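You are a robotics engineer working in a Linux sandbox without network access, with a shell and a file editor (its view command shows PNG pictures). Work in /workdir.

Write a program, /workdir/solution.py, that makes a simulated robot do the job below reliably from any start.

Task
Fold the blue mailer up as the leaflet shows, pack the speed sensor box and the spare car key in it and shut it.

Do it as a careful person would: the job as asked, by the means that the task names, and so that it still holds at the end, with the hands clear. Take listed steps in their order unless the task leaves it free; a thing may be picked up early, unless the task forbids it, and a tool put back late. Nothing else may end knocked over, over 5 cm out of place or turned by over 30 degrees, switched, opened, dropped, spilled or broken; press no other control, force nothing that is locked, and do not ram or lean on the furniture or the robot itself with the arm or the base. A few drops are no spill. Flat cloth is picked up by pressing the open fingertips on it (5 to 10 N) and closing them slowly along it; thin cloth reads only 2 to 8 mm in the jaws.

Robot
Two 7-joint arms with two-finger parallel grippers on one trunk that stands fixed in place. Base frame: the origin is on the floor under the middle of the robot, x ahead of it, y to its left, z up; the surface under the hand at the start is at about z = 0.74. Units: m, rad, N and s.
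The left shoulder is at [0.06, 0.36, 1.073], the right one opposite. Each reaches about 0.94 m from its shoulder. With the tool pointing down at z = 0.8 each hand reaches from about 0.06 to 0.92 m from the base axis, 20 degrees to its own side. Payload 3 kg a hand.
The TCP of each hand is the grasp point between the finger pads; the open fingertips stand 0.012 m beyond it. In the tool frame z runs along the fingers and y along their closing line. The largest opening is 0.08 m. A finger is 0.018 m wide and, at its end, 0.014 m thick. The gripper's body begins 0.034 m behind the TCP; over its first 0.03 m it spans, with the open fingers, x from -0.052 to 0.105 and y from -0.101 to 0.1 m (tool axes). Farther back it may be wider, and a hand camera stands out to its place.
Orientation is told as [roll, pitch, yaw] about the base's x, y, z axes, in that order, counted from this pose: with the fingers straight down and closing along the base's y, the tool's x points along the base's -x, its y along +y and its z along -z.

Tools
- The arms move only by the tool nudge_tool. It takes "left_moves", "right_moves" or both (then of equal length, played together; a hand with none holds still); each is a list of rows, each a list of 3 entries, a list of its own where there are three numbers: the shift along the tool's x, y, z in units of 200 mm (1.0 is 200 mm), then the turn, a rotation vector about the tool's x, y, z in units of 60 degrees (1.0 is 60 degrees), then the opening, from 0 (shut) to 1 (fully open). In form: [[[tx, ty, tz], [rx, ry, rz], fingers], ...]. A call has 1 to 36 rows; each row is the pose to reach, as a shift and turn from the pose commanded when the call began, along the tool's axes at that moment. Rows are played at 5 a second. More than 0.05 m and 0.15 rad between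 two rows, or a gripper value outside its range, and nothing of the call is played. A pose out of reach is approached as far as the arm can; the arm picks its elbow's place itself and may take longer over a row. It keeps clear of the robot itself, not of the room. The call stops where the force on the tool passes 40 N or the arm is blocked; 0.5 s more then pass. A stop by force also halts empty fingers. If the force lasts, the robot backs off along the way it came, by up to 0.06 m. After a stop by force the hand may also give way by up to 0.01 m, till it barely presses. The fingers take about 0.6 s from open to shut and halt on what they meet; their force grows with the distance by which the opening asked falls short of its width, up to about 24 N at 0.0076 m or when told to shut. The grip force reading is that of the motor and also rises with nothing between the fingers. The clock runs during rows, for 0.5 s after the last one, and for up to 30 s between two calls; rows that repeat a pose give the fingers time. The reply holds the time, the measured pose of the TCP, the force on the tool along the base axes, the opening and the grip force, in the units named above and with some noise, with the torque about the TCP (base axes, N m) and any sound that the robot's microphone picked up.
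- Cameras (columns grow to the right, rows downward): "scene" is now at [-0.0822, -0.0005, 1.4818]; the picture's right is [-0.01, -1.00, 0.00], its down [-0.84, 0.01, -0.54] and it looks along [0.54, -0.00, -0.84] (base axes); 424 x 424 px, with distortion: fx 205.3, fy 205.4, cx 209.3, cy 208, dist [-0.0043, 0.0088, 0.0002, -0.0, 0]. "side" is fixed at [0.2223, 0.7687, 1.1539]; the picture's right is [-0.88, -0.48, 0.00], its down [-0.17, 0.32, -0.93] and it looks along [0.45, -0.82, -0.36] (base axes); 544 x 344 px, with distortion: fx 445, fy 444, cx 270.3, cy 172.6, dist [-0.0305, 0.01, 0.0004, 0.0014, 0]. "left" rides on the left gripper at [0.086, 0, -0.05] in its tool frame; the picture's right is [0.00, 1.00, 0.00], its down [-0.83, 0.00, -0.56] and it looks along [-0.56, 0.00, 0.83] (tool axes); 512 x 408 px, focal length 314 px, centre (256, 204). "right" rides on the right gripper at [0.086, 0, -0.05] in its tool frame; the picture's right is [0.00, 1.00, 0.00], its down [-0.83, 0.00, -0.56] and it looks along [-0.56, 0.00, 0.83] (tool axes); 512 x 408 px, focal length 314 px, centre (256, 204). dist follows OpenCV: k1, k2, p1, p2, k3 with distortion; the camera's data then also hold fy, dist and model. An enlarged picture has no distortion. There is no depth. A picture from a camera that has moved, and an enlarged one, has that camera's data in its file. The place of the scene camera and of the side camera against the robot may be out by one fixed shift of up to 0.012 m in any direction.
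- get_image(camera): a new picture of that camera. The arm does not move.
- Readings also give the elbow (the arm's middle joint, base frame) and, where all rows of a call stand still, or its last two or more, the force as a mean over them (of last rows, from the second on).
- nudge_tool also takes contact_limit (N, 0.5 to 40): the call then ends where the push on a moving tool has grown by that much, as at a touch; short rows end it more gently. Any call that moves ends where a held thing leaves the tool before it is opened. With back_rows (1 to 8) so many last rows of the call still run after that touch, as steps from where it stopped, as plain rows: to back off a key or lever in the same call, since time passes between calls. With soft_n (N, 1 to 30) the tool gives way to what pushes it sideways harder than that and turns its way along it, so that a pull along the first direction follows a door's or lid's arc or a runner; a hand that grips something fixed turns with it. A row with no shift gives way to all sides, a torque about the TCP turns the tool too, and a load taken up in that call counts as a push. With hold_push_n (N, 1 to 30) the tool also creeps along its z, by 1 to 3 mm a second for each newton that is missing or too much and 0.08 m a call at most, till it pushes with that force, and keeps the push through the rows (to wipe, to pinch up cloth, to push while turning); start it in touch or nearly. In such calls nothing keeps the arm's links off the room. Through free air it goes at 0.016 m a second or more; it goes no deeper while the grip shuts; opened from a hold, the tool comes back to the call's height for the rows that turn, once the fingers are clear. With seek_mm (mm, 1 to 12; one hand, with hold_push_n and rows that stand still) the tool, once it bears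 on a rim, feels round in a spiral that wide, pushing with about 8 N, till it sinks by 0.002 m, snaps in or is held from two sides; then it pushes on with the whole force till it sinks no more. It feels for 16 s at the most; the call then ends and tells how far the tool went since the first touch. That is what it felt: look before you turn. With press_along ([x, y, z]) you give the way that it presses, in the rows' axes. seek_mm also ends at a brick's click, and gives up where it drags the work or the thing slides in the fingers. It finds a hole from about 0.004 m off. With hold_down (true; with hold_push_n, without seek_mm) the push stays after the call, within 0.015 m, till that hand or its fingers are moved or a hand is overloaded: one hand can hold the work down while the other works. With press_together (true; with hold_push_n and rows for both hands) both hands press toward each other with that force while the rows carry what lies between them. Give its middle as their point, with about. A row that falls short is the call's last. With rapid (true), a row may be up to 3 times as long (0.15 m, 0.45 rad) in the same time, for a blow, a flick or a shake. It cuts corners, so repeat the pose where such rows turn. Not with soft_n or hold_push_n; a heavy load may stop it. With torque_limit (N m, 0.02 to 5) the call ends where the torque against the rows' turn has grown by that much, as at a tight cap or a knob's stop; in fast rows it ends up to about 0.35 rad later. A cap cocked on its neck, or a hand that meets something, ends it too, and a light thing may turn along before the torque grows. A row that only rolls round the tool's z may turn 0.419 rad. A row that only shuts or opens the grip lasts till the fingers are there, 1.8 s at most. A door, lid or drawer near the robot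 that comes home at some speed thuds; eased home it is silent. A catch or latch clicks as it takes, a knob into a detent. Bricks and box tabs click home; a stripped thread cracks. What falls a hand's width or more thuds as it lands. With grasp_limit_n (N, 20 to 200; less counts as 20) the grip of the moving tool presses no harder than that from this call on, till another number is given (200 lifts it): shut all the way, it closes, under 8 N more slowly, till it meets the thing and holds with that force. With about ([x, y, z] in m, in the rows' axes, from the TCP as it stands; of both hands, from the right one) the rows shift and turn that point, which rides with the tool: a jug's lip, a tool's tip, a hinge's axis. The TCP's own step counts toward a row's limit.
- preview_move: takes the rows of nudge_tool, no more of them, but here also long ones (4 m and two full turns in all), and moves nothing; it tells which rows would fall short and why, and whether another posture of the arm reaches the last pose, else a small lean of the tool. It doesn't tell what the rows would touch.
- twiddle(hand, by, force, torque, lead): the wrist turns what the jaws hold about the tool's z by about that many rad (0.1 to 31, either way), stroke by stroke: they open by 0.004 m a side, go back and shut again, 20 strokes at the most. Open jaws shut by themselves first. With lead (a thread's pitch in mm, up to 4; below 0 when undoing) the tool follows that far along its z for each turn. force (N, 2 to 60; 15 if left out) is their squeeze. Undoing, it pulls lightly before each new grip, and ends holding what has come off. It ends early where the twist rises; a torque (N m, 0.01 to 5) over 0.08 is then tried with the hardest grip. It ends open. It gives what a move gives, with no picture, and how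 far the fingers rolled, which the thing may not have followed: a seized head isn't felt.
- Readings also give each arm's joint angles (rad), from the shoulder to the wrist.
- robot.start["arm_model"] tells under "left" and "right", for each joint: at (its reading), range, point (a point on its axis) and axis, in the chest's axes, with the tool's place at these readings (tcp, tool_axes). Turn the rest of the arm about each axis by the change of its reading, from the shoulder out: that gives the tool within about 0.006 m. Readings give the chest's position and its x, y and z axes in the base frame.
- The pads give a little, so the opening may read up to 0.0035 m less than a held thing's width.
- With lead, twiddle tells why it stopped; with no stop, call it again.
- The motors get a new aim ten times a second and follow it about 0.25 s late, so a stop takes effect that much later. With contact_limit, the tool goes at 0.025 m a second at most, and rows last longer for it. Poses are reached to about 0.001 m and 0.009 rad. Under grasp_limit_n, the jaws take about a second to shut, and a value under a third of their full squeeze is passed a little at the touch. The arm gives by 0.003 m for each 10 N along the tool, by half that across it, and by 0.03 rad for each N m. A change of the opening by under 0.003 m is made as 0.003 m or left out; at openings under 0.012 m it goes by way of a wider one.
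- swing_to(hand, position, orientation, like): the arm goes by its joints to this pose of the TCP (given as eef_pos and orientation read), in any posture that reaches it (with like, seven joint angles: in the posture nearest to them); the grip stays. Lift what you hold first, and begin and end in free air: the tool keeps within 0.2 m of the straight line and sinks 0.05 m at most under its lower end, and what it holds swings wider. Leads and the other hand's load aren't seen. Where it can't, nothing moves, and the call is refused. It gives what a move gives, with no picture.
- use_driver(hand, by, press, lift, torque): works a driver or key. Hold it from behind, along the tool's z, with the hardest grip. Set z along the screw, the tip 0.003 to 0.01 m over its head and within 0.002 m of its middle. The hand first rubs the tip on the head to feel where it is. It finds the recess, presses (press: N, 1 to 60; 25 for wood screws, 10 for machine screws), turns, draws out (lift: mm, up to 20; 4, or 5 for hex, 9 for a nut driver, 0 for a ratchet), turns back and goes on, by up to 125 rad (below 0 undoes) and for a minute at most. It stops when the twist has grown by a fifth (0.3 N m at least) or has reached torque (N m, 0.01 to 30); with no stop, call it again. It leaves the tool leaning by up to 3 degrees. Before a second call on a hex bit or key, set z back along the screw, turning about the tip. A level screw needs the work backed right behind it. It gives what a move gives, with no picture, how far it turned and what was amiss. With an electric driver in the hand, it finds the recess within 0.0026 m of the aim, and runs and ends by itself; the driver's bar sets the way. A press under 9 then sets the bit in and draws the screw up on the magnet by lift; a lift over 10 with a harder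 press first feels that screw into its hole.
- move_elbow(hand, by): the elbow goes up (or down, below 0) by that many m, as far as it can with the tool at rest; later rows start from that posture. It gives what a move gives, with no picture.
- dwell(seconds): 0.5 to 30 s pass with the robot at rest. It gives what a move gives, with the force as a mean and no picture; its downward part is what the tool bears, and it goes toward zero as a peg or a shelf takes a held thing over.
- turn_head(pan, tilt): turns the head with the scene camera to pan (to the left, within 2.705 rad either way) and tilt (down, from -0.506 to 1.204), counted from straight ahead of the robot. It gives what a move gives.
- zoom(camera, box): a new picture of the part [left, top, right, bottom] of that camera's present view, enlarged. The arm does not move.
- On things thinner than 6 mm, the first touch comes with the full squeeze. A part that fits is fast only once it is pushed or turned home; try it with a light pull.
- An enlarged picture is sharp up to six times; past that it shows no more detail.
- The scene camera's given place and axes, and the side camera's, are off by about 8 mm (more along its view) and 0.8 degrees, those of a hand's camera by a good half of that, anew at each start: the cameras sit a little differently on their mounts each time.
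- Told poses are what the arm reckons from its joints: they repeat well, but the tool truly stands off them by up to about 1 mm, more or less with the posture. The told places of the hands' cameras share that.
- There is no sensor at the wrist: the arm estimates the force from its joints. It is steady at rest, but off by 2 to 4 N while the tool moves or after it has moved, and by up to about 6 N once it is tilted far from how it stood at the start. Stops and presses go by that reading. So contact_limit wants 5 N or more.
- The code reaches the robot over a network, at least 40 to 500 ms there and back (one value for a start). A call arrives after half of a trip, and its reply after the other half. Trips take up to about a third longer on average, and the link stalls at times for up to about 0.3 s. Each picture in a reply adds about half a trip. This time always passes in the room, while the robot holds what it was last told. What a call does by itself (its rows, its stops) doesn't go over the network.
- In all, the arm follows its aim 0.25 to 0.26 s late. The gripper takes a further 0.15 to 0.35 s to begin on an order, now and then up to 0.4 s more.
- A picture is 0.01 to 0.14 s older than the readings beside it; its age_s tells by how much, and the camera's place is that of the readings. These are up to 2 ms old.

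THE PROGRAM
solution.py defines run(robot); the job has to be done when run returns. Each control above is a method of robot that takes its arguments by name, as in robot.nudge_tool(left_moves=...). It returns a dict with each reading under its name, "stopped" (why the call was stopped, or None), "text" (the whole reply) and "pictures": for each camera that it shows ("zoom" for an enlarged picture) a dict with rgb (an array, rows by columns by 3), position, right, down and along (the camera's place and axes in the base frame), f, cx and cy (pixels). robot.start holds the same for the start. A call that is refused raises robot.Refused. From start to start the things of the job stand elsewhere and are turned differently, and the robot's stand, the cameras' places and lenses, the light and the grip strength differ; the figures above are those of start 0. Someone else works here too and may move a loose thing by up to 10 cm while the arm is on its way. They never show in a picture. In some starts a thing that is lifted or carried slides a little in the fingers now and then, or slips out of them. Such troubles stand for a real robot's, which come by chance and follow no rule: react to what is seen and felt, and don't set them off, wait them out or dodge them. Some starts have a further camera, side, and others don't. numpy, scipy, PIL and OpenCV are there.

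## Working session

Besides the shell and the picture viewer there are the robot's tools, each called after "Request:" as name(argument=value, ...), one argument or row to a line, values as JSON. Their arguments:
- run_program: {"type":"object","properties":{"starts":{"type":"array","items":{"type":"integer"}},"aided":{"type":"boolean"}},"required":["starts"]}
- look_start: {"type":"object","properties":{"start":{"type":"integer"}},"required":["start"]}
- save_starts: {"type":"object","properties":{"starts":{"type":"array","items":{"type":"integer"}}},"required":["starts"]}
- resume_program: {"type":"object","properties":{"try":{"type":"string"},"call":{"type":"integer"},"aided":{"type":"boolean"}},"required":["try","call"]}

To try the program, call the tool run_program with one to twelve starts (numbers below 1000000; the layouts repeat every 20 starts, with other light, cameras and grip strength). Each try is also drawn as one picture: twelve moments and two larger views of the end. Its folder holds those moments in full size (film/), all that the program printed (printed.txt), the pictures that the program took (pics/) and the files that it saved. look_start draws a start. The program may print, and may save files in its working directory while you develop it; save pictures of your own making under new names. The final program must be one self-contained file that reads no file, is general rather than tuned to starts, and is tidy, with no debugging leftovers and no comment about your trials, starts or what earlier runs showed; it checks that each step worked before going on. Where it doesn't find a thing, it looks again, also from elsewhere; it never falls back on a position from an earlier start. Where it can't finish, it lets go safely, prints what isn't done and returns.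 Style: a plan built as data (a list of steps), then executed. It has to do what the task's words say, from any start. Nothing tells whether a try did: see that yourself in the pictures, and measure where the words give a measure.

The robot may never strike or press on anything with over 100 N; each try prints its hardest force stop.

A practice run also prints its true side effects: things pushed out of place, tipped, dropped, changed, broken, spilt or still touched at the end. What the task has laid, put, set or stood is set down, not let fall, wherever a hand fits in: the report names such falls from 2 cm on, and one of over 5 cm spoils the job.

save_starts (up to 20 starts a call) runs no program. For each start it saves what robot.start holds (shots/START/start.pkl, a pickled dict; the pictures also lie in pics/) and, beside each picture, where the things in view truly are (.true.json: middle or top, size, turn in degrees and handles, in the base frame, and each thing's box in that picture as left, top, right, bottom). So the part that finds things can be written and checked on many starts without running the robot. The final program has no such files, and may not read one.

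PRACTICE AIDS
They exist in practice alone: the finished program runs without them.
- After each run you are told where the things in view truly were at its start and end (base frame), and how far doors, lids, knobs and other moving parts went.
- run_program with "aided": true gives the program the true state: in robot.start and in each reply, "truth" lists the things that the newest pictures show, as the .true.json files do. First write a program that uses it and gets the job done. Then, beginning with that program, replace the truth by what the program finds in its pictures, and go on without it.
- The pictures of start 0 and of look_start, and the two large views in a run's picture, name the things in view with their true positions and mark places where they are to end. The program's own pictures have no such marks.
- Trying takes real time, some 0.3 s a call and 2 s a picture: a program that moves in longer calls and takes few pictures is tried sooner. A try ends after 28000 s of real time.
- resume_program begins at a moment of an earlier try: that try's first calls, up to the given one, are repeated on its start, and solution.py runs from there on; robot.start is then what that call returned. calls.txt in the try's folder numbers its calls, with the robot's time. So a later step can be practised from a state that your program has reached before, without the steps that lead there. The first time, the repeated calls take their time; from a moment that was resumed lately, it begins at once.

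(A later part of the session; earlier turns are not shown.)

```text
truly, at the end (base frame, m): blue mailer middle [0.602, -0.002, 0.741], turned -91.0 degrees; speed sensor box middle [0.631, -0.014, 0.753], turned 89.0 degrees; blue mailer inside top [0.606, -0.002, 0.743], turned -91.0 degrees; spare car key middle [0.592, -0.002, 0.751], turned -91.0 degrees; blue mailer right wall top middle [0.601, -0.087, 0.803], turned to 83.3 degrees (shut 90.0, open 0.0); blue mailer left wall top middle [0.603, 0.083, 0.803], turned to 86.2 degrees (shut 90.0, open 0.0); blue mailer right outer wall middle [0.601, -0.09, 0.772], turned to 89.6 degrees (shut 90.0, open 0.0); blue mailer right front ear middle [0.571, -0.086, 0.771], turned to 89.4 degrees (shut 90.0, open 0.0); blue mailer left outer wall middle [0.603, 0.087, 0.772], turned to 89.6 degrees (shut 90.0, open 0.0); blue mailer left front ear middle [0.574, 0.084, 0.771], turned to 89.4 degrees (shut 90.0, open 0.0); blue mailer right inner wall middle [0.601, -0.083, 0.774], turned to 96.0 degrees (shut 90.0, open 0.0); blue mailer right back ear middle [0.629, -0.087, 0.77], turned to 89.5 degrees (shut 90.0, open 0.0); blue mailer right lid wing middle [0.602, -0.077, 0.778], turned to 95.1 degrees (shut 90.0, open 0.0); blue mailer left inner wall middle [0.603, 0.08, 0.773], turned to 93.1 degrees (shut 90.0, open 0.0); blue mailer left lid wing middle [0.604, 0.074, 0.778], turned to 93.1 degrees (shut 90.0, open 0.0); blue mailer left back ear middle [0.632, 0.083, 0.77], turned to 89.5 degrees (shut 90.0, open 0.0)
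truly, parts that move: blue mailer right front ear turns from 90 (shut) to 0 (open) degrees: -0 at the start, -0.3 to 160.1 on the way, 89.4 at the end; blue mailer right wall top turns from 90 (shut) to 0 (open) degrees: -0 at the start, -0.3 to 97.9 on the way, 83.3 at the end; blue mailer right outer wall turns from 90 (shut) to 0 (open) degrees: -0 at the start, -0.1 to 89.8 on the way, 89.6 at the end; blue mailer right inner wall turns from 90 (shut) to 0 (open) degrees: -0 at the start, -0 to 107.6 on the way, 96 at the end; blue mailer right back ear turns from 90 (shut) to 0 (open) degrees: 0 at the start, -33.6 to 148.9 on the way, 89.5 at the end; blue mailer front wall turns from 90 (shut) to 0 (open) degrees: 0 at the start, -2.4 to 134.3 on the way, 89.3 at the end; blue mailer back wall turns from 90 (shut) to 0 (open) degrees: -0 at the start, -0.4 to 149.9 on the way, 91.2 at the end; blue mailer right lid wing turns from 90 (shut) to 0 (open) degrees: -0 at the start, -1.2 to 162.3 on the way, 95.1 at the end
The mailer is folded, packed and shut.

start 222: the program ran to its end; ended at 758 s after 351 calls; force stops 0; side effects: speed sensor box was let fall 3 cm into its place; picture: runs/097_start222/film.png
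truly, at the start (base frame, m): blue mailer middle [0.603, -0.074, 0.741], turned 109.0 degrees; speed sensor box middle [0.507, 0.34, 0.75], turned 98.0 degrees; blue mailer inside top [0.599, -0.075, 0.743], turned 109.0 degrees; spare car key middle [0.63, -0.375, 0.748], turned -103.0 degrees; blue mailer left inner wall middle [0.663, -0.25, 0.741], turned to -0.0 degrees (shut 90.0, open 0.0); blue mailer left back ear middle [0.562, -0.201, 0.741], turned to 0.0 degrees (shut 90.0, open 0.0); blue mailer left lid wing middle [0.481, -0.22, 0.741], turned to 0.0 degrees (shut 90.0, open 0.0); blue mailer left wall top middle [0.652, -0.219, 0.741], turned to -0.0 degrees (shut 90.0, open 0.0); blue mailer left outer wall middle [0.641, -0.186, 0.741], turned to -0.0 degrees (shut 90.0, open 0.0); blue mailer right inner wall middle [0.543, 0.102, 0.741], turned to -0.0 degrees (shut 90.0, open 0.0); blue mailer right wall top middle [0.554, 0.071, 0.741], turned to -0.0 degrees (shut 90.0, open 0.0); blue mailer right outer wall middle [0.565, 0.039, 0.741], turned to -0.0 degrees (shut 90.0, open 0.0); blue mailer right front ear middle [0.645, 0.054, 0.741], turned to -0.0 degrees (shut 90.0, open 0.0); blue mailer lid middle [0.449, -0.126, 0.741], turned to -0.0 degrees (shut 90.0, open 0.0); blue mailer left front ear middle [0.714, -0.15, 0.741], turned to -0.0 degrees (shut 90.0, open 0.0); blue mailer back wall middle [0.525, -0.1, 0.741], turned to -0.0 degrees (shut 90.0, open 0.0)
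truly, at the end (base frame, m): blue mailer middle [0.601, 0.001, 0.741], turned -89.0 degrees; speed sensor box middle [0.63, -0.011, 0.753], turned 91.0 degrees; blue mailer inside top [0.605, 0.001, 0.743], turned -89.0 degrees; spare car key middle [0.591, 0.0, 0.751], turned -89.0 degrees; blue mailer left wall top middle [0.599, 0.086, 0.803], turned to 81.3 degrees (shut 90.0, open 0.0); blue mailer right wall top middle [0.603, -0.085, 0.803], turned to 81.5 degrees (shut 90.0, open 0.0); blue mailer left front ear middle [0.57, 0.085, 0.771], turned to 89.5 degrees (shut 90.0, open 0.0); blue mailer right front ear middle [0.574, -0.085, 0.771], turned to 89.5 degrees (shut 90.0, open 0.0); blue mailer left outer wall middle [0.599, 0.089, 0.772], turned to 89.6 degrees (shut 90.0, open 0.0); blue mailer right outer wall middle [0.603, -0.088, 0.772], turned to 89.6 degrees (shut 90.0, open 0.0); blue mailer left inner wall middle [0.599, 0.082, 0.774], turned to 98.0 degrees (shut 90.0, open 0.0); blue mailer right inner wall middle [0.603, -0.081, 0.774], turned to 97.8 degrees (shut 90.0, open 0.0); blue mailer left lid wing middle [0.601, 0.077, 0.778], turned to 92.2 degrees (shut 90.0, open 0.0); blue mailer right lid wing middle [0.604, -0.075, 0.778], turned to 94.5 degrees (shut 90.0, open 0.0); blue mailer left back ear middle [0.627, 0.086, 0.77], turned to 89.5 degrees (shut 90.0, open 0.0); blue mailer right back ear middle [0.631, -0.084, 0.77], turned to 89.5 degrees (shut 90.0, open 0.0)
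truly, parts that move: blue mailer left inner wall turns from 90 (shut) to 0 (open) degrees: -0 at the start, -0 to 107 on the way, 98 at the end; blue mailer left back ear turns from 90 (shut) to 0 (open) degrees: 0 at the start, -34.7 to 151.2 on the way, 89.5 at the end; blue mailer left lid wing turns from 90 (shut) to 0 (open) degrees: 0 at the start, -1.1 to 159.9 on the way, 92.2 at the end; blue mailer left wall top turns from 90 (shut) to 0 (open) degrees: -0 at the start, -0 to 98.2 on the way, 81.3 at the end; blue mailer left outer wall turns from 90 (shut) to 0 (open) degrees: -0 at the start, -0 to 90 on the way, 89.6 at the end; blue mailer right inner wall turns from 90 (shut) to 0 (open) degrees: -0 at the start, -0 to 100.8 on the way, 97.8 at the end; blue mailer right wall top turns from 90 (shut) to 0 (open) degrees: -0 at the start, -0.3 to 97.9 on the way, 81.5 at the end; blue mailer right outer wall turns from 90 (shut) to 0 (open) degrees: -0 at the start, -0.2 to 89.8 on the way, 89.6 at the end
The mailer is folded, packed and shut.

start 223: the program ran to its end; ended at 839 s after 343 calls; force stops 0; side effects: speed sensor box was let fall 3 cm into its place; picture: runs/097_start223/film.png
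truly, at the start (base frame, m): blue mailer middle [0.593, 0.055, 0.741], turned -90.0 degrees; speed sensor box middle [0.495, 0.366, 0.75], turned 70.0 degrees; blue mailer inside top [0.597, 0.055, 0.743], turned -90.0 degrees; spare car key middle [0.528, -0.232, 0.748], turned -64.0 degrees; blue mailer left inner wall middle [0.594, 0.241, 0.741], turned to -0.0 degrees (shut 90.0, open 0.0); blue mailer left front ear middle [0.513, 0.163, 0.741], turned to -0.0 degrees (shut 90.0, open 0.0); blue mailer left wall top middle [0.594, 0.208, 0.741], turned to -0.0 degrees (shut 90.0, open 0.0); blue mailer left outer wall middle [0.594, 0.174, 0.741], turned to -0.0 degrees (shut 90.0, open 0.0); blue mailer right inner wall middle [0.591, -0.131, 0.741], turned to -0.0 degrees (shut 90.0, open 0.0); blue mailer right wall top middle [0.592, -0.098, 0.741], turned to -0.0 degrees (shut 90.0, open 0.0); blue mailer left back ear middle [0.674, 0.162, 0.741], turned to 0.0 degrees (shut 90.0, open 0.0); blue mailer right outer wall middle [0.592, -0.064, 0.741], turned to -0.0 degrees (shut 90.0, open 0.0); blue mailer front wall middle [0.511, 0.056, 0.741], turned to 0.0 degrees (shut 90.0, open 0.0); blue mailer right back ear middle [0.672, -0.053, 0.741], turned to 0.0 degrees (shut 90.0, open 0.0); blue mailer right front ear middle [0.511, -0.052, 0.741], turned to -0.0 degrees (shut 90.0, open 0.0); blue mailer right lid wing middle [0.754, -0.045, 0.741], turned to 0.0 degrees (shut 90.0, open 0.0)
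truly, at the end (base frame, m): blue mailer middle [0.591, 0.001, 0.741], turned -92.0 degrees; speed sensor box middle [0.619, -0.01, 0.753], turned 88.0 degrees; blue mailer inside top [0.595, 0.001, 0.743], turned -92.0 degrees; spare car key middle [0.581, 0.0, 0.751], turned -92.0 degrees; blue mailer right wall top middle [0.589, -0.084, 0.803], turned to 81.4 degrees (shut 90.0, open 0.0); blue mailer left wall top middle [0.594, 0.086, 0.803], turned to 81.2 degrees (shut 90.0, open 0.0); blue mailer left front ear middle [0.565, 0.087, 0.771], turned to 89.5 degrees (shut 90.0, open 0.0); blue mailer right front ear middle [0.559, -0.083, 0.771], turned to 89.5 degrees (shut 90.0, open 0.0); blue mailer right outer wall middle [0.589, -0.088, 0.772], turned to 89.6 degrees (shut 90.0, open 0.0); blue mailer left outer wall middle [0.594, 0.089, 0.772], turned to 89.6 degrees (shut 90.0, open 0.0); blue mailer right inner wall middle [0.589, -0.081, 0.774], turned to 97.9 degrees (shut 90.0, open 0.0); blue mailer left inner wall middle [0.594, 0.082, 0.774], turned to 98.1 degrees (shut 90.0, open 0.0); blue mailer right lid wing middle [0.59, -0.074, 0.778], turned to 94.6 degrees (shut 90.0, open 0.0); blue mailer left lid wing middle [0.595, 0.076, 0.778], turned to 93.6 degrees (shut 90.0, open 0.0); blue mailer right back ear middle [0.617, -0.085, 0.77], turned to 89.5 degrees (shut 90.0, open 0.0); blue mailer left back ear middle [0.622, 0.085, 0.77], turned to 89.5 degrees (shut 90.0, open 0.0)
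truly, parts that move: blue mailer left inner wall turns from 90 (shut) to 0 (open) degrees: -0 at the start, -0 to 108.6 on the way, 98.1 at the end; blue mailer left front ear turns from 90 (shut) to 0 (open) degrees: -0 at the start, -1.3 to 159.3 on the way, 89.5 at the end; blue mailer left wall top turns from 90 (shut) to 0 (open) degrees: -0 at the start, -0 to 99.2 on the way, 81.2 at the end; blue mailer left outer wall turns from 90 (shut) to 0 (open) degrees: -0 at the start, -0 to 90.3 on the way, 89.6 at the end; blue mailer right inner wall turns from 90 (shut) to 0 (open) degrees: -0 at the start, -0 to 108.2 on the way, 97.9 at the end; blue mailer right wall top turns from 90 (shut) to 0 (open) degrees: -0 at the start, -0.3 to 97.9 on the way, 81.4 at the end; blue mailer left back ear turns from 90 (shut) to 0 (open) degrees: 0 at the start, -37.1 to 152.9 on the way, 89.5 at the end; blue mailer right outer wall turns from 90 (shut) to 0 (open) degrees: -0 at the start, -0.3 to 89.9 on the way, 89.6 at the end
The mailer is folded, packed and shut.

start 224: the program ran to its end; ended at 864 s after 348 calls; force stops 0; side effects: speed sensor box was let fall 3 cm into its place; picture: runs/097_start224/film.png
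truly, at the start (base frame, m): blue mailer middle [0.632, -0.071, 0.741], turned -115.0 degrees; speed sensor box middle [0.601, 0.309, 0.75], turned 49.0 degrees; blue mailer inside top [0.635, -0.073, 0.743], turned -115.0 degrees; spare car key middle [0.645, -0.322, 0.748], turned -160.0 degrees; blue mailer right inner wall middle [0.554, -0.24, 0.741], turned to -0.0 degrees (shut 90.0, open 0.0); blue mailer right wall top middle [0.568, -0.21, 0.741], turned to -0.0 degrees (shut 90.0, open 0.0); blue mailer right outer wall middle [0.582, -0.179, 0.741], turned to -0.0 degrees (shut 90.0, open 0.0); blue mailer left inner wall middle [0.709, 0.098, 0.741], turned to -0.0 degrees (shut 90.0, open 0.0); blue mailer right front ear middle [0.514, -0.135, 0.741], turned to -0.0 degrees (shut 90.0, open 0.0); blue mailer left front ear middle [0.604, 0.06, 0.741], turned to -0.0 degrees (shut 90.0, open 0.0); blue mailer left wall top middle [0.696, 0.068, 0.741], turned to -0.0 degrees (shut 90.0, open 0.0); blue mailer right back ear middle [0.66, -0.202, 0.741], turned to 0.0 degrees (shut 90.0, open 0.0); blue mailer left outer wall middle [0.682, 0.037, 0.741], turned to -0.0 degrees (shut 90.0, open 0.0); blue mailer right lid wing middle [0.738, -0.229, 0.741], turned to 0.0 degrees (shut 90.0, open 0.0); blue mailer front wall middle [0.558, -0.037, 0.741], turned to 0.0 degrees (shut 90.0, open 0.0); blue mailer back wall middle [0.706, -0.105, 0.741], turned to -0.0 degrees (shut 90.0, open 0.0)
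truly, at the end (base frame, m): blue mailer middle [0.603, 0.003, 0.741], turned -89.0 degrees; speed sensor box middle [0.631, -0.007, 0.753], turned -90.0 degrees; blue mailer inside top [0.607, 0.003, 0.743], turned -89.0 degrees; spare car key middle [0.593, 0.004, 0.751], turned -90.0 degrees; blue mailer left wall top middle [0.601, 0.088, 0.803], turned to 82.4 degrees (shut 90.0, open 0.0); blue mailer right wall top middle [0.604, -0.082, 0.803], turned to 81.4 degrees (shut 90.0, open 0.0); blue mailer left outer wall middle [0.601, 0.091, 0.772], turned to 89.6 degrees (shut 90.0, open 0.0); blue mailer left front ear middle [0.572, 0.087, 0.771], turned to 89.4 degrees (shut 90.0, open 0.0); blue mailer right outer wall middle [0.604, -0.086, 0.772], turned to 89.6 degrees (shut 90.0, open 0.0); blue mailer left inner wall middle [0.601, 0.084, 0.774], turned to 96.8 degrees (shut 90.0, open 0.0); blue mailer right front ear middle [0.575, -0.083, 0.771], turned to 89.5 degrees (shut 90.0, open 0.0); blue mailer left lid wing middle [0.603, 0.079, 0.778], turned to 92.9 degrees (shut 90.0, open 0.0); blue mailer left back ear middle [0.63, 0.088, 0.77], turned to 89.5 degrees (shut 90.0, open 0.0); blue mailer right inner wall middle [0.604, -0.079, 0.774], turned to 97.9 degrees (shut 90.0, open 0.0); blue mailer right lid wing middle [0.605, -0.072, 0.778], turned to 95.6 degrees (shut 90.0, open 0.0); blue mailer right back ear middle [0.632, -0.082, 0.77], turned to 89.5 degrees (shut 90.0, open 0.0)
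truly, parts that move: blue mailer right inner wall turns from 90 (shut) to 0 (open) degrees: -0 at the start, -0 to 108.7 on the way, 97.9 at the end; blue mailer right wall top turns from 90 (shut) to 0 (open) degrees: -0 at the start, -0.3 to 98 on the way, 81.4 at the end; blue mailer right outer wall turns from 90 (shut) to 0 (open) degrees: -0 at the start, -0.2 to 90.3 on the way, 89.6 at the end; blue mailer left inner wall turns from 90 (shut) to 0 (open) degrees: -0 at the start, -0 to 107.3 on the way, 96.8 at the end; blue mailer right front ear turns from 90 (shut) to 0 (open) degrees: -0 at the start, -1.1 to 162.1 on the way, 89.5 at the end; blue mailer left front ear turns from 90 (shut) to 0 (open) degrees: -0 at the start, -1.1 to 159.7 on the way, 89.4 at the end; blue mailer left wall top turns from 90 (shut) to 0 (open) degrees: -0 at the start, -0 to 98.5 on the way, 82.4 at the end; blue mailer right back ear turns from 90 (shut) to 0 (open) degrees: 0 at the start, -32.9 to 150.9 on the way, 89.5 at the end
The mailer is folded, packed and shut.

start 225: the program ran to its end; ended at 822 s after 371 calls; force stops 0; side effects: speed sensor box was let fall 3 cm into its place; picture: runs/097_start225/film.png
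truly, at the start (base frame, m): blue mailer middle [0.57, -0.122, 0.741], turned -150.0 degrees; speed sensor box middle [0.568, 0.211, 0.75], turned -163.0 degrees; blue mailer inside top [0.572, -0.125, 0.743], turned -150.0 degrees; spare car key middle [0.549, -0.449, 0.748], turned 28.0 degrees; blue mailer right lid wing middle [0.565, -0.312, 0.741], turned to 0.0 degrees (shut 90.0, open 0.0); blue mailer right back ear middle [0.517, -0.245, 0.741], turned to 0.0 degrees (shut 90.0, open 0.0); blue mailer tuck flap middle [0.689, -0.329, 0.741], turned to -0.0 degrees (shut 90.0, open 0.0); blue mailer left front ear middle [0.623, 0.002, 0.741], turned to -0.0 degrees (shut 90.0, open 0.0); blue mailer lid middle [0.651, -0.263, 0.741], turned to -0.0 degrees (shut 90.0, open 0.0); blue mailer left inner wall middle [0.731, -0.029, 0.741], turned to -0.0 degrees (shut 90.0, open 0.0); blue mailer right inner wall middle [0.409, -0.214, 0.741], turned to -0.0 degrees (shut 90.0, open 0.0); blue mailer back wall middle [0.611, -0.193, 0.741], turned to -0.0 degrees (shut 90.0, open 0.0); blue mailer right wall top middle [0.437, -0.198, 0.741], turned to -0.0 degrees (shut 90.0, open 0.0); blue mailer left wall top middle [0.702, -0.046, 0.741], turned to -0.0 degrees (shut 90.0, open 0.0); blue mailer right outer wall middle [0.467, -0.181, 0.741], turned to -0.0 degrees (shut 90.0, open 0.0); blue mailer left outer wall middle [0.673, -0.063, 0.741], turned to -0.0 degrees (shut 90.0, open 0.0)
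truly, at the end (base frame, m): blue mailer middle [0.59, 0.001, 0.741], turned -90.0 degrees; speed sensor box middle [0.618, -0.01, 0.753], turned -91.0 degrees; blue mailer inside top [0.594, 0.001, 0.743], turned -90.0 degrees; spare car key middle [0.579, 0.001, 0.751], turned 89.0 degrees; blue mailer left wall top middle [0.591, 0.086, 0.803], turned to 85.3 degrees (shut 90.0, open 0.0); blue mailer right wall top middle [0.589, -0.085, 0.803], turned to 81.2 degrees (shut 90.0, open 0.0); blue mailer left front ear middle [0.561, 0.086, 0.771], turned to 89.4 degrees (shut 90.0, open 0.0); blue mailer right front ear middle [0.56, -0.084, 0.771], turned to 89.5 degrees (shut 90.0, open 0.0); blue mailer left outer wall middle [0.591, 0.089, 0.772], turned to 89.6 degrees (shut 90.0, open 0.0); blue mailer right outer wall middle [0.589, -0.088, 0.772], turned to 89.6 degrees (shut 90.0, open 0.0); blue mailer left inner wall middle [0.591, 0.082, 0.773], turned to 94.0 degrees (shut 90.0, open 0.0); blue mailer right inner wall middle [0.589, -0.081, 0.774], turned to 98.0 degrees (shut 90.0, open 0.0); blue mailer left lid wing middle [0.592, 0.076, 0.778], turned to 95.1 degrees (shut 90.0, open 0.0); blue mailer right lid wing middle [0.591, -0.074, 0.778], turned to 95.7 degrees (shut 90.0, open 0.0); blue mailer right back ear middle [0.618, -0.085, 0.77], turned to 89.5 degrees (shut 90.0, open 0.0); blue mailer left back ear middle [0.619, 0.085, 0.77], turned to 89.5 degrees (shut 90.0, open 0.0)
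truly, parts that move: blue mailer right lid wing turns from 90 (shut) to 0 (open) degrees: 0 at the start, -1.4 to 163 on the way, 95.7 at the end; blue mailer right back ear turns from 90 (shut) to 0 (open) degrees: 0 at the start, -32.3 to 150.2 on the way, 89.5 at the end; blue mailer tuck flap turns from 90 (shut) to 0 (open) degrees: -0 at the start, -0 to 117.1 on the way, 88.1 at the end; blue mailer left front ear turns from 90 (shut) to 0 (open) degrees: -0 at the start, -2.6 to 154.8 on the way, 89.4 at the end; blue mailer lid turns from 90 (shut) to 0 (open) degrees: -0 at the start, -4 to 91.5 on the way, 91.5 at the end; blue mailer left inner wall turns from 90 (shut) to 0 (open) degrees: -0 at the start, -0 to 101.6 on the way, 94 at the end; blue mailer right inner wall turns from 90 (shut) to 0 (open) degrees: -0 at the start, -0 to 99.1 on the way, 98 at the end; blue mailer back wall turns from 90 (shut) to 0 (open) degrees: -0 at the start, -0.2 to 149.5 on the way, 91.2 at the end
Trouble at 'pack the speed sensor box': the speed sensor box slides in the fingers
The mailer is folded, packed and shut.

start 226: the program ran to its end; ended at 788 s after 348 calls; force stops 0; side effects: speed sensor box was let fall 3 cm into its place; picture: runs/097_start226/film.png
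truly, at the start (base frame, m): blue mailer middle [0.596, -0.039, 0.741], turned -82.0 degrees; speed sensor box middle [0.565, 0.234, 0.75], turned -18.0 degrees; blue mailer inside top [0.6, -0.038, 0.743], turned -82.0 degrees; spare car key middle [0.574, -0.302, 0.748], turned 105.0 degrees; blue mailer left inner wall middle [0.569, 0.145, 0.741], turned to -0.0 degrees (shut 90.0, open 0.0); blue mailer left wall top middle [0.574, 0.113, 0.741], turned to -0.0 degrees (shut 90.0, open 0.0); blue mailer left outer wall middle [0.579, 0.079, 0.741], turned to -0.0 degrees (shut 90.0, open 0.0); blue mailer left back ear middle [0.66, 0.079, 0.741], turned to 0.0 degrees (shut 90.0, open 0.0); blue mailer left front ear middle [0.501, 0.056, 0.741], turned to -0.0 degrees (shut 90.0, open 0.0); blue mailer left lid wing middle [0.743, 0.083, 0.741], turned to 0.0 degrees (shut 90.0, open 0.0); blue mailer right inner wall middle [0.622, -0.223, 0.741], turned to -0.0 degrees (shut 90.0, open 0.0); blue mailer right wall top middle [0.617, -0.19, 0.741], turned to -0.0 degrees (shut 90.0, open 0.0); blue mailer right outer wall middle [0.612, -0.156, 0.741], turned to -0.0 degrees (shut 90.0, open 0.0); blue mailer back wall middle [0.677, -0.027, 0.741], turned to -0.0 degrees (shut 90.0, open 0.0); blue mailer right front ear middle [0.531, -0.156, 0.741], turned to -0.0 degrees (shut 90.0, open 0.0); blue mailer front wall middle [0.515, -0.05, 0.741], turned to 0.0 degrees (shut 90.0, open 0.0)
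truly, at the end (base frame, m): blue mailer middle [0.606, 0.003, 0.741], turned -90.0 degrees; speed sensor box middle [0.634, -0.008, 0.753], turned -90.0 degrees; blue mailer inside top [0.61, 0.003, 0.743], turned -90.0 degrees; spare car key middle [0.595, 0.003, 0.751], turned 91.0 degrees; blue mailer left wall top middle [0.605, 0.088, 0.803], turned to 81.4 degrees (shut 90.0, open 0.0); blue mailer right wall top middle [0.607, -0.082, 0.803], turned to 81.1 degrees (shut 90.0, open 0.0); blue mailer left front ear middle [0.576, 0.088, 0.771], turned to 89.5 degrees (shut 90.0, open 0.0); blue mailer left outer wall middle [0.605, 0.092, 0.772], turned to 89.6 degrees (shut 90.0, open 0.0); blue mailer right front ear middle [0.577, -0.082, 0.771], turned to 89.5 degrees (shut 90.0, open 0.0); blue mailer left inner wall middle [0.605, 0.084, 0.774], turned to 97.9 degrees (shut 90.0, open 0.0); blue mailer right outer wall middle [0.607, -0.085, 0.772], turned to 89.6 degrees (shut 90.0, open 0.0); blue mailer left lid wing middle [0.607, 0.079, 0.778], turned to 93.2 degrees (shut 90.0, open 0.0); blue mailer right inner wall middle [0.607, -0.078, 0.774], turned to 98.1 degrees (shut 90.0, open 0.0); blue mailer left back ear middle [0.634, 0.088, 0.77], turned to 89.5 degrees (shut 90.0, open 0.0); blue mailer right lid wing middle [0.608, -0.072, 0.778], turned to 95.0 degrees (shut 90.0, open 0.0); blue mailer right back ear middle [0.635, -0.082, 0.77], turned to 89.5 degrees (shut 90.0, open 0.0)
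truly, parts that move: blue mailer left inner wall turns from 90 (shut) to 0 (open) degrees: -0 at the start, -0 to 109.1 on the way, 97.9 at the end; blue mailer left wall top turns from 90 (shut) to 0 (open) degrees: -0 at the start, -0 to 98.3 on the way, 81.4 at the end; blue mailer left outer wall turns from 90 (shut) to 0 (open) degrees: -0 at the start, -0 to 90 on the way, 89.6 at the end; blue mailer left back ear turns from 90 (shut) to 0 (open) degrees: 0 at the start, -33 to 150.6 on the way, 89.5 at the end; blue mailer left front ear turns from 90 (shut) to 0 (open) degrees: -0 at the start, -0.8 to 158 on the way, 89.5 at the end; blue mailer left lid wing turns from 90 (shut) to 0 (open) degrees: 0 at the start, -1 to 160.9 on the way, 93.2 at the end; blue mailer right inner wall turns from 90 (shut) to 0 (open) degrees: -0 at the start, -0 to 109.2 on the way, 98.1 at the end; blue mailer right wall top turns from 90 (shut) to 0 (open) degrees: -0 at the start, -0.3 to 96.8 on the way, 81.1 at the end
The mailer is folded, packed and shut.

start 227: the program ran to its end; ended at 730 s after 345 calls; force stops 0; side effects: speed sensor box was let fall 3 cm into its place; picture: runs/097_start227/film.png
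truly, at the start (base frame, m): blue mailer middle [0.559, -0.097, 0.741], turned -70.0 degrees; speed sensor box middle [0.635, 0.24, 0.75], turned -145.0 degrees; blue mailer inside top [0.563, -0.096, 0.743], turned -70.0 degrees; spare car key middle [0.553, -0.336, 0.748], turned -49.0 degrees; blue mailer left inner wall middle [0.496, 0.078, 0.741], turned to -0.0 degrees (shut 90.0, open 0.0); blue mailer left wall top middle [0.508, 0.047, 0.741], turned to -0.0 degrees (shut 90.0, open 0.0); blue mailer left outer wall middle [0.519, 0.015, 0.741], turned to -0.0 degrees (shut 90.0, open 0.0); blue mailer left back ear middle [0.599, 0.031, 0.741], turned to 0.0 degrees (shut 90.0, open 0.0); blue mailer right front ear middle [0.52, -0.225, 0.741], turned to -0.0 degrees (shut 90.0, open 0.0); blue mailer left front ear middle [0.447, -0.023, 0.741], turned to -0.0 degrees (shut 90.0, open 0.0); blue mailer right inner wall middle [0.622, -0.272, 0.741], turned to -0.0 degrees (shut 90.0, open 0.0); blue mailer right wall top middle [0.611, -0.241, 0.741], turned to -0.0 degrees (shut 90.0, open 0.0); blue mailer left lid wing middle [0.679, 0.051, 0.741], turned to 0.0 degrees (shut 90.0, open 0.0); blue mailer right outer wall middle [0.599, -0.209, 0.741], turned to -0.0 degrees (shut 90.0, open 0.0); blue mailer front wall middle [0.482, -0.125, 0.741], turned to 0.0 degrees (shut 90.0, open 0.0); blue mailer right back ear middle [0.671, -0.171, 0.741], turned to 0.0 degrees (shut 90.0, open 0.0)
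truly, at the end (base frame, m): blue mailer middle [0.603, -0.004, 0.741], turned -89.0 degrees; speed sensor box middle [0.63, -0.009, 0.753], turned 90.0 degrees; blue mailer inside top [0.607, -0.004, 0.743], turned -89.0 degrees; spare car key middle [0.592, -0.005, 0.751], turned 90.0 degrees; blue mailer right wall top middle [0.604, -0.09, 0.803], turned to 81.2 degrees (shut 90.0, open 0.0); blue mailer left wall top middle [0.601, 0.081, 0.803], turned to 84.3 degrees (shut 90.0, open 0.0); blue mailer right front ear middle [0.575, -0.09, 0.771], turned to 89.5 degrees (shut 90.0, open 0.0); blue mailer right outer wall middle [0.604, -0.093, 0.772], turned to 89.6 degrees (shut 90.0, open 0.0); blue mailer left front ear middle [0.572, 0.08, 0.771], turned to 89.4 degrees (shut 90.0, open 0.0); blue mailer right inner wall middle [0.604, -0.086, 0.774], turned to 98.0 degrees (shut 90.0, open 0.0); blue mailer left outer wall middle [0.601, 0.084, 0.772], turned to 89.6 degrees (shut 90.0, open 0.0); blue mailer right lid wing middle [0.605, -0.079, 0.778], turned to 94.8 degrees (shut 90.0, open 0.0); blue mailer left inner wall middle [0.601, 0.077, 0.774], turned to 95.0 degrees (shut 90.0, open 0.0); blue mailer right back ear middle [0.632, -0.089, 0.77], turned to 89.5 degrees (shut 90.0, open 0.0); blue mailer left lid wing middle [0.603, 0.072, 0.778], turned to 91.7 degrees (shut 90.0, open 0.0); blue mailer left back ear middle [0.63, 0.081, 0.77], turned to 89.5 degrees (shut 90.0, open 0.0)
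truly, parts that move: blue mailer left inner wall turns from 90 (shut) to 0 (open) degrees: -0 at the start, -0 to 107.2 on the way, 95 at the end; blue mailer left wall top turns from 90 (shut) to 0 (open) degrees: -0 at the start, -0 to 99 on the way, 84.3 at the end; blue mailer left outer wall turns from 90 (shut) to 0 (open) degrees: -0 at the start, -0 to 90.3 on the way, 89.6 at the end; blue mailer left back ear turns from 90 (shut) to 0 (open) degrees: 0 at the start, -34.7 to 152.2 on the way, 89.5 at the end; blue mailer right front ear turns from 90 (shut) to 0 (open) degrees: -0 at the start, -1.5 to 161.6 on the way, 89.5 at the end; blue mailer left front ear turns from 90 (shut) to 0 (open) degrees: -0 at the start, -1.5 to 157.9 on the way, 89.4 at the end; blue mailer right inner wall turns from 90 (shut) to 0 (open) degrees: -0 at the start, -0 to 99 on the way, 98 at the end; blue mailer right wall top turns from 90 (shut) to 0 (open) degrees: -0 at the start, -0.3 to 97.6 on the way, 81.2 at the end
The mailer is folded, packed and shut.

start 228: the program ran to its end; ended at 779 s after 342 calls; force stops 0; side effects: speed sensor box was let fall 3 cm into its place; picture: runs/097_start228/film.png
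truly, at the start (base frame, m): blue mailer middle [0.616, -0.066, 0.741], turned -111.0 degrees; speed sensor box middle [0.544, 0.201, 0.75], turned -94.0 degrees; blue mailer inside top [0.619, -0.068, 0.743], turned -111.0 degrees; spare car key middle [0.558, -0.342, 0.748], turned -62.0 degrees; blue mailer right inner wall middle [0.55, -0.24, 0.741], turned to -0.0 degrees (shut 90.0, open 0.0); blue mailer right front ear middle [0.502, -0.139, 0.741], turned to -0.0 degrees (shut 90.0, open 0.0); blue mailer right wall top middle [0.562, -0.209, 0.741], turned to -0.0 degrees (shut 90.0, open 0.0); blue mailer right outer wall middle [0.574, -0.178, 0.741], turned to -0.0 degrees (shut 90.0, open 0.0); blue mailer left inner wall middle [0.681, 0.108, 0.741], turned to -0.0 degrees (shut 90.0, open 0.0); blue mailer left wall top middle [0.67, 0.077, 0.741], turned to -0.0 degrees (shut 90.0, open 0.0); blue mailer right back ear middle [0.653, -0.195, 0.741], turned to 0.0 degrees (shut 90.0, open 0.0); blue mailer left front ear middle [0.578, 0.063, 0.741], turned to -0.0 degrees (shut 90.0, open 0.0); blue mailer front wall middle [0.539, -0.038, 0.741], turned to 0.0 degrees (shut 90.0, open 0.0); blue mailer left outer wall middle [0.658, 0.045, 0.741], turned to -0.0 degrees (shut 90.0, open 0.0); blue mailer left back ear middle [0.729, 0.006, 0.741], turned to 0.0 degrees (shut 90.0, open 0.0); blue mailer back wall middle [0.693, -0.095, 0.741], turned to -0.0 degrees (shut 90.0, open 0.0)
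truly, at the end (base frame, m): blue mailer middle [0.603, 0.004, 0.741], turned -88.0 degrees; speed sensor box middle [0.632, -0.006, 0.753], turned -88.0 degrees; blue mailer inside top [0.607, 0.004, 0.743], turned -88.0 degrees; spare car key middle [0.593, 0.004, 0.751], turned -88.0 degrees; blue mailer left wall top middle [0.6, 0.089, 0.803], turned to 84.4 degrees (shut 90.0, open 0.0); blue mailer right wall top middle [0.606, -0.081, 0.803], turned to 80.7 degrees (shut 90.0, open 0.0); blue mailer left outer wall middle [0.6, 0.092, 0.772], turned to 89.6 degrees (shut 90.0, open 0.0); blue mailer left front ear middle [0.571, 0.088, 0.771], turned to 89.4 degrees (shut 90.0, open 0.0); blue mailer left inner wall middle [0.601, 0.085, 0.774], turned to 94.9 degrees (shut 90.0, open 0.0); blue mailer right outer wall middle [0.606, -0.085, 0.772], turned to 89.6 degrees (shut 90.0, open 0.0); blue mailer right front ear middle [0.576, -0.082, 0.771], turned to 89.5 degrees (shut 90.0, open 0.0); blue mailer left lid wing middle [0.602, 0.08, 0.778], turned to 93.2 degrees (shut 90.0, open 0.0); blue mailer left back ear middle [0.629, 0.09, 0.77], turned to 89.5 degrees (shut 90.0, open 0.0); blue mailer right inner wall middle [0.606, -0.078, 0.774], turned to 98.5 degrees (shut 90.0, open 0.0); blue mailer right lid wing middle [0.607, -0.071, 0.778], turned to 94.4 degrees (shut 90.0, open 0.0); blue mailer right back ear middle [0.634, -0.08, 0.77], turned to 89.5 degrees (shut 90.0, open 0.0)
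truly, parts that move: blue mailer right inner wall turns from 90 (shut) to 0 (open) degrees: -0 at the start, -0 to 109 on the way, 98.5 at the end; blue mailer right front ear turns from 90 (shut) to 0 (open) degrees: -0 at the start, -0.6 to 162.7 on the way, 89.5 at the end; blue mailer right wall top turns from 90 (shut) to 0 (open) degrees: -0 at the start, -0.3 to 98.7 on the way, 80.7 at the end; blue mailer right outer wall turns from 90 (shut) to 0 (open) degrees: -0 at the start, -0.1 to 90.3 on the way, 89.6 at the end; blue mailer left inner wall turns from 90 (shut) to 0 (open) degrees: -0 at the start, -0 to 96.6 on the way, 94.9 at the end; blue mailer left wall top turns from 90 (shut) to 0 (open) degrees: -0 at the start, -0 to 98.7 on the way, 84.4 at the end; blue mailer right back ear turns from 90 (shut) to 0 (open) degrees: 0 at the start, -33.8 to 151.2 on the way, 89.5 at the end; blue mailer left front ear turns from 90 (shut) to 0 (open) degrees: -0 at the start, -0.6 to 161.9 on the way, 89.4 at the end
The mailer is folded, packed and shut.

start 229: the program ran to its end; ended at 772 s after 350 calls; force stops 0; side effects: none; picture: runs/097_start229/film.png
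truly, at the start (base frame, m): blue mailer middle [0.644, -0.092, 0.741], turned 101.0 degrees; speed sensor box middle [0.712, 0.174, 0.75], turned -17.0 degrees; blue mailer inside top [0.64, -0.093, 0.743], turned 101.0 degrees; spare car key middle [0.68, -0.361, 0.748], turned -32.0 degrees; blue mailer right inner wall middle [0.609, 0.09, 0.741], turned to -0.0 degrees (shut 90.0, open 0.0); blue mailer right wall top middle [0.615, 0.058, 0.741], turned to -0.0 degrees (shut 90.0, open 0.0); blue mailer right back ear middle [0.545, -0.002, 0.741], turned to 0.0 degrees (shut 90.0, open 0.0); blue mailer left lid wing middle [0.503, -0.22, 0.741], turned to 0.0 degrees (shut 90.0, open 0.0); blue mailer right lid wing middle [0.466, -0.025, 0.741], turned to 0.0 degrees (shut 90.0, open 0.0); blue mailer right outer wall middle [0.622, 0.025, 0.741], turned to -0.0 degrees (shut 90.0, open 0.0); blue mailer left back ear middle [0.585, -0.213, 0.741], turned to 0.0 degrees (shut 90.0, open 0.0); blue mailer lid middle [0.484, -0.122, 0.741], turned to -0.0 degrees (shut 90.0, open 0.0); blue mailer tuck flap middle [0.409, -0.137, 0.741], turned to -0.0 degrees (shut 90.0, open 0.0); blue mailer left wall top middle [0.673, -0.242, 0.741], turned to -0.0 degrees (shut 90.0, open 0.0); blue mailer left inner wall middle [0.679, -0.275, 0.741], turned to -0.0 degrees (shut 90.0, open 0.0); blue mailer left outer wall middle [0.666, -0.209, 0.741], turned to -0.0 degrees (shut 90.0, open 0.0)
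truly, at the end (base frame, m): blue mailer middle [0.607, 0.003, 0.741], turned -88.0 degrees; speed sensor box middle [0.635, -0.005, 0.753], turned -89.0 degrees; blue mailer inside top [0.611, 0.003, 0.743], turned -88.0 degrees; spare car key middle [0.596, 0.002, 0.751], turned 91.0 degrees; blue mailer left wall top middle [0.604, 0.088, 0.803], turned to 85.7 degrees (shut 90.0, open 0.0); blue mailer right wall top middle [0.61, -0.083, 0.803], turned to 80.1 degrees (shut 90.0, open 0.0); blue mailer left outer wall middle [0.604, 0.091, 0.772], turned to 89.6 degrees (shut 90.0, open 0.0); blue mailer left front ear middle [0.574, 0.087, 0.771], turned to 89.4 degrees (shut 90.0, open 0.0); blue mailer left inner wall middle [0.604, 0.084, 0.773], turned to 93.6 degrees (shut 90.0, open 0.0); blue mailer right front ear middle [0.581, -0.084, 0.771], turned to 89.5 degrees (shut 90.0, open 0.0); blue mailer right outer wall middle [0.61, -0.086, 0.772], turned to 89.6 degrees (shut 90.0, open 0.0); blue mailer left lid wing middle [0.605, 0.078, 0.778], turned to 93.0 degrees (shut 90.0, open 0.0); blue mailer left back ear middle [0.632, 0.089, 0.77], turned to 89.5 degrees (shut 90.0, open 0.0); blue mailer right inner wall middle [0.61, -0.079, 0.774], turned to 99.1 degrees (shut 90.0, open 0.0); blue mailer right lid wing middle [0.611, -0.072, 0.778], turned to 94.8 degrees (shut 90.0, open 0.0); blue mailer right back ear middle [0.638, -0.081, 0.77], turned to 89.5 degrees (shut 90.0, open 0.0)
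truly, parts that move: blue mailer right inner wall turns from 90 (shut) to 0 (open) degrees: -0 at the start, -0 to 100.2 on the way, 99.1 at the end; blue mailer right wall top turns from 90 (shut) to 0 (open) degrees: -0 at the start, -0.3 to 96 on the way, 80.1 at the end; blue mailer right back ear turns from 90 (shut) to 0 (open) degrees: 0 at the start, -32.9 to 150 on the way, 89.5 at the end; blue mailer left lid wing turns from 90 (shut) to 0 (open) degrees: 0 at the start, -1 to 160.9 on the way, 93 at the end; blue mailer right lid wing turns from 90 (shut) to 0 (open) degrees: 0 at the start, -1.5 to 163.2 on the way, 94.8 at the end; blue mailer right outer wall turns from 90 (shut) to 0 (open) degrees: -0 at the start, -0.1 to 89.7 on the way, 89.6 at the end; blue mailer left back ear turns from 90 (shut) to 0 (open) degrees: 0 at the start, -32.9 to 150.2 on the way, 89.5 at the end; blue mailer lid turns from 90 (shut) to 0 (open) degrees: -0 at the start, -3.6 to 91.5 on the way, 91.5 at the end
The mailer is folded, packed and shut.
```

```bash
cd /workdir && cp solution.py keep/solution_097.py
python3 - <<'E'
import glob,cv2,numpy as np
T=[]
for d in sorted(glob.glob('/workdir/runs/097_*')):
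    z=cv2.imread(sorted(glob.glob(d+'/pics/*_zoom.png'))[-1]); r=cv2.imread(sorted(glob.glob(d+'/pics/*_right.png'))[-1])
    h,w=z.shape[:2]; z=z[int(.35*h):int(.85*h),int(.22*w):int(.78*w)]
    a=np.hstack([cv2.resize(z,(280,250)),cv2.resize(r[:330,56:456],(303,250))]); a=np.uint8(255*(a/255)**0.7)
    cv2.putText(a,d[-3:],(4,18),0,0.6,(0,255,255),2); T.append(np.pad(a,((2,2),(4,4),(0,0))))
T.append(T[0]*0)
cv2.imwrite('/workdir/pics/ends097.png',np.vstack([np.hstack(T[i:i+3]) for i in range(0,12,3)]))
E
cmp solution.py runs/097_start229/solution.py && echo same
```

```text
same
```

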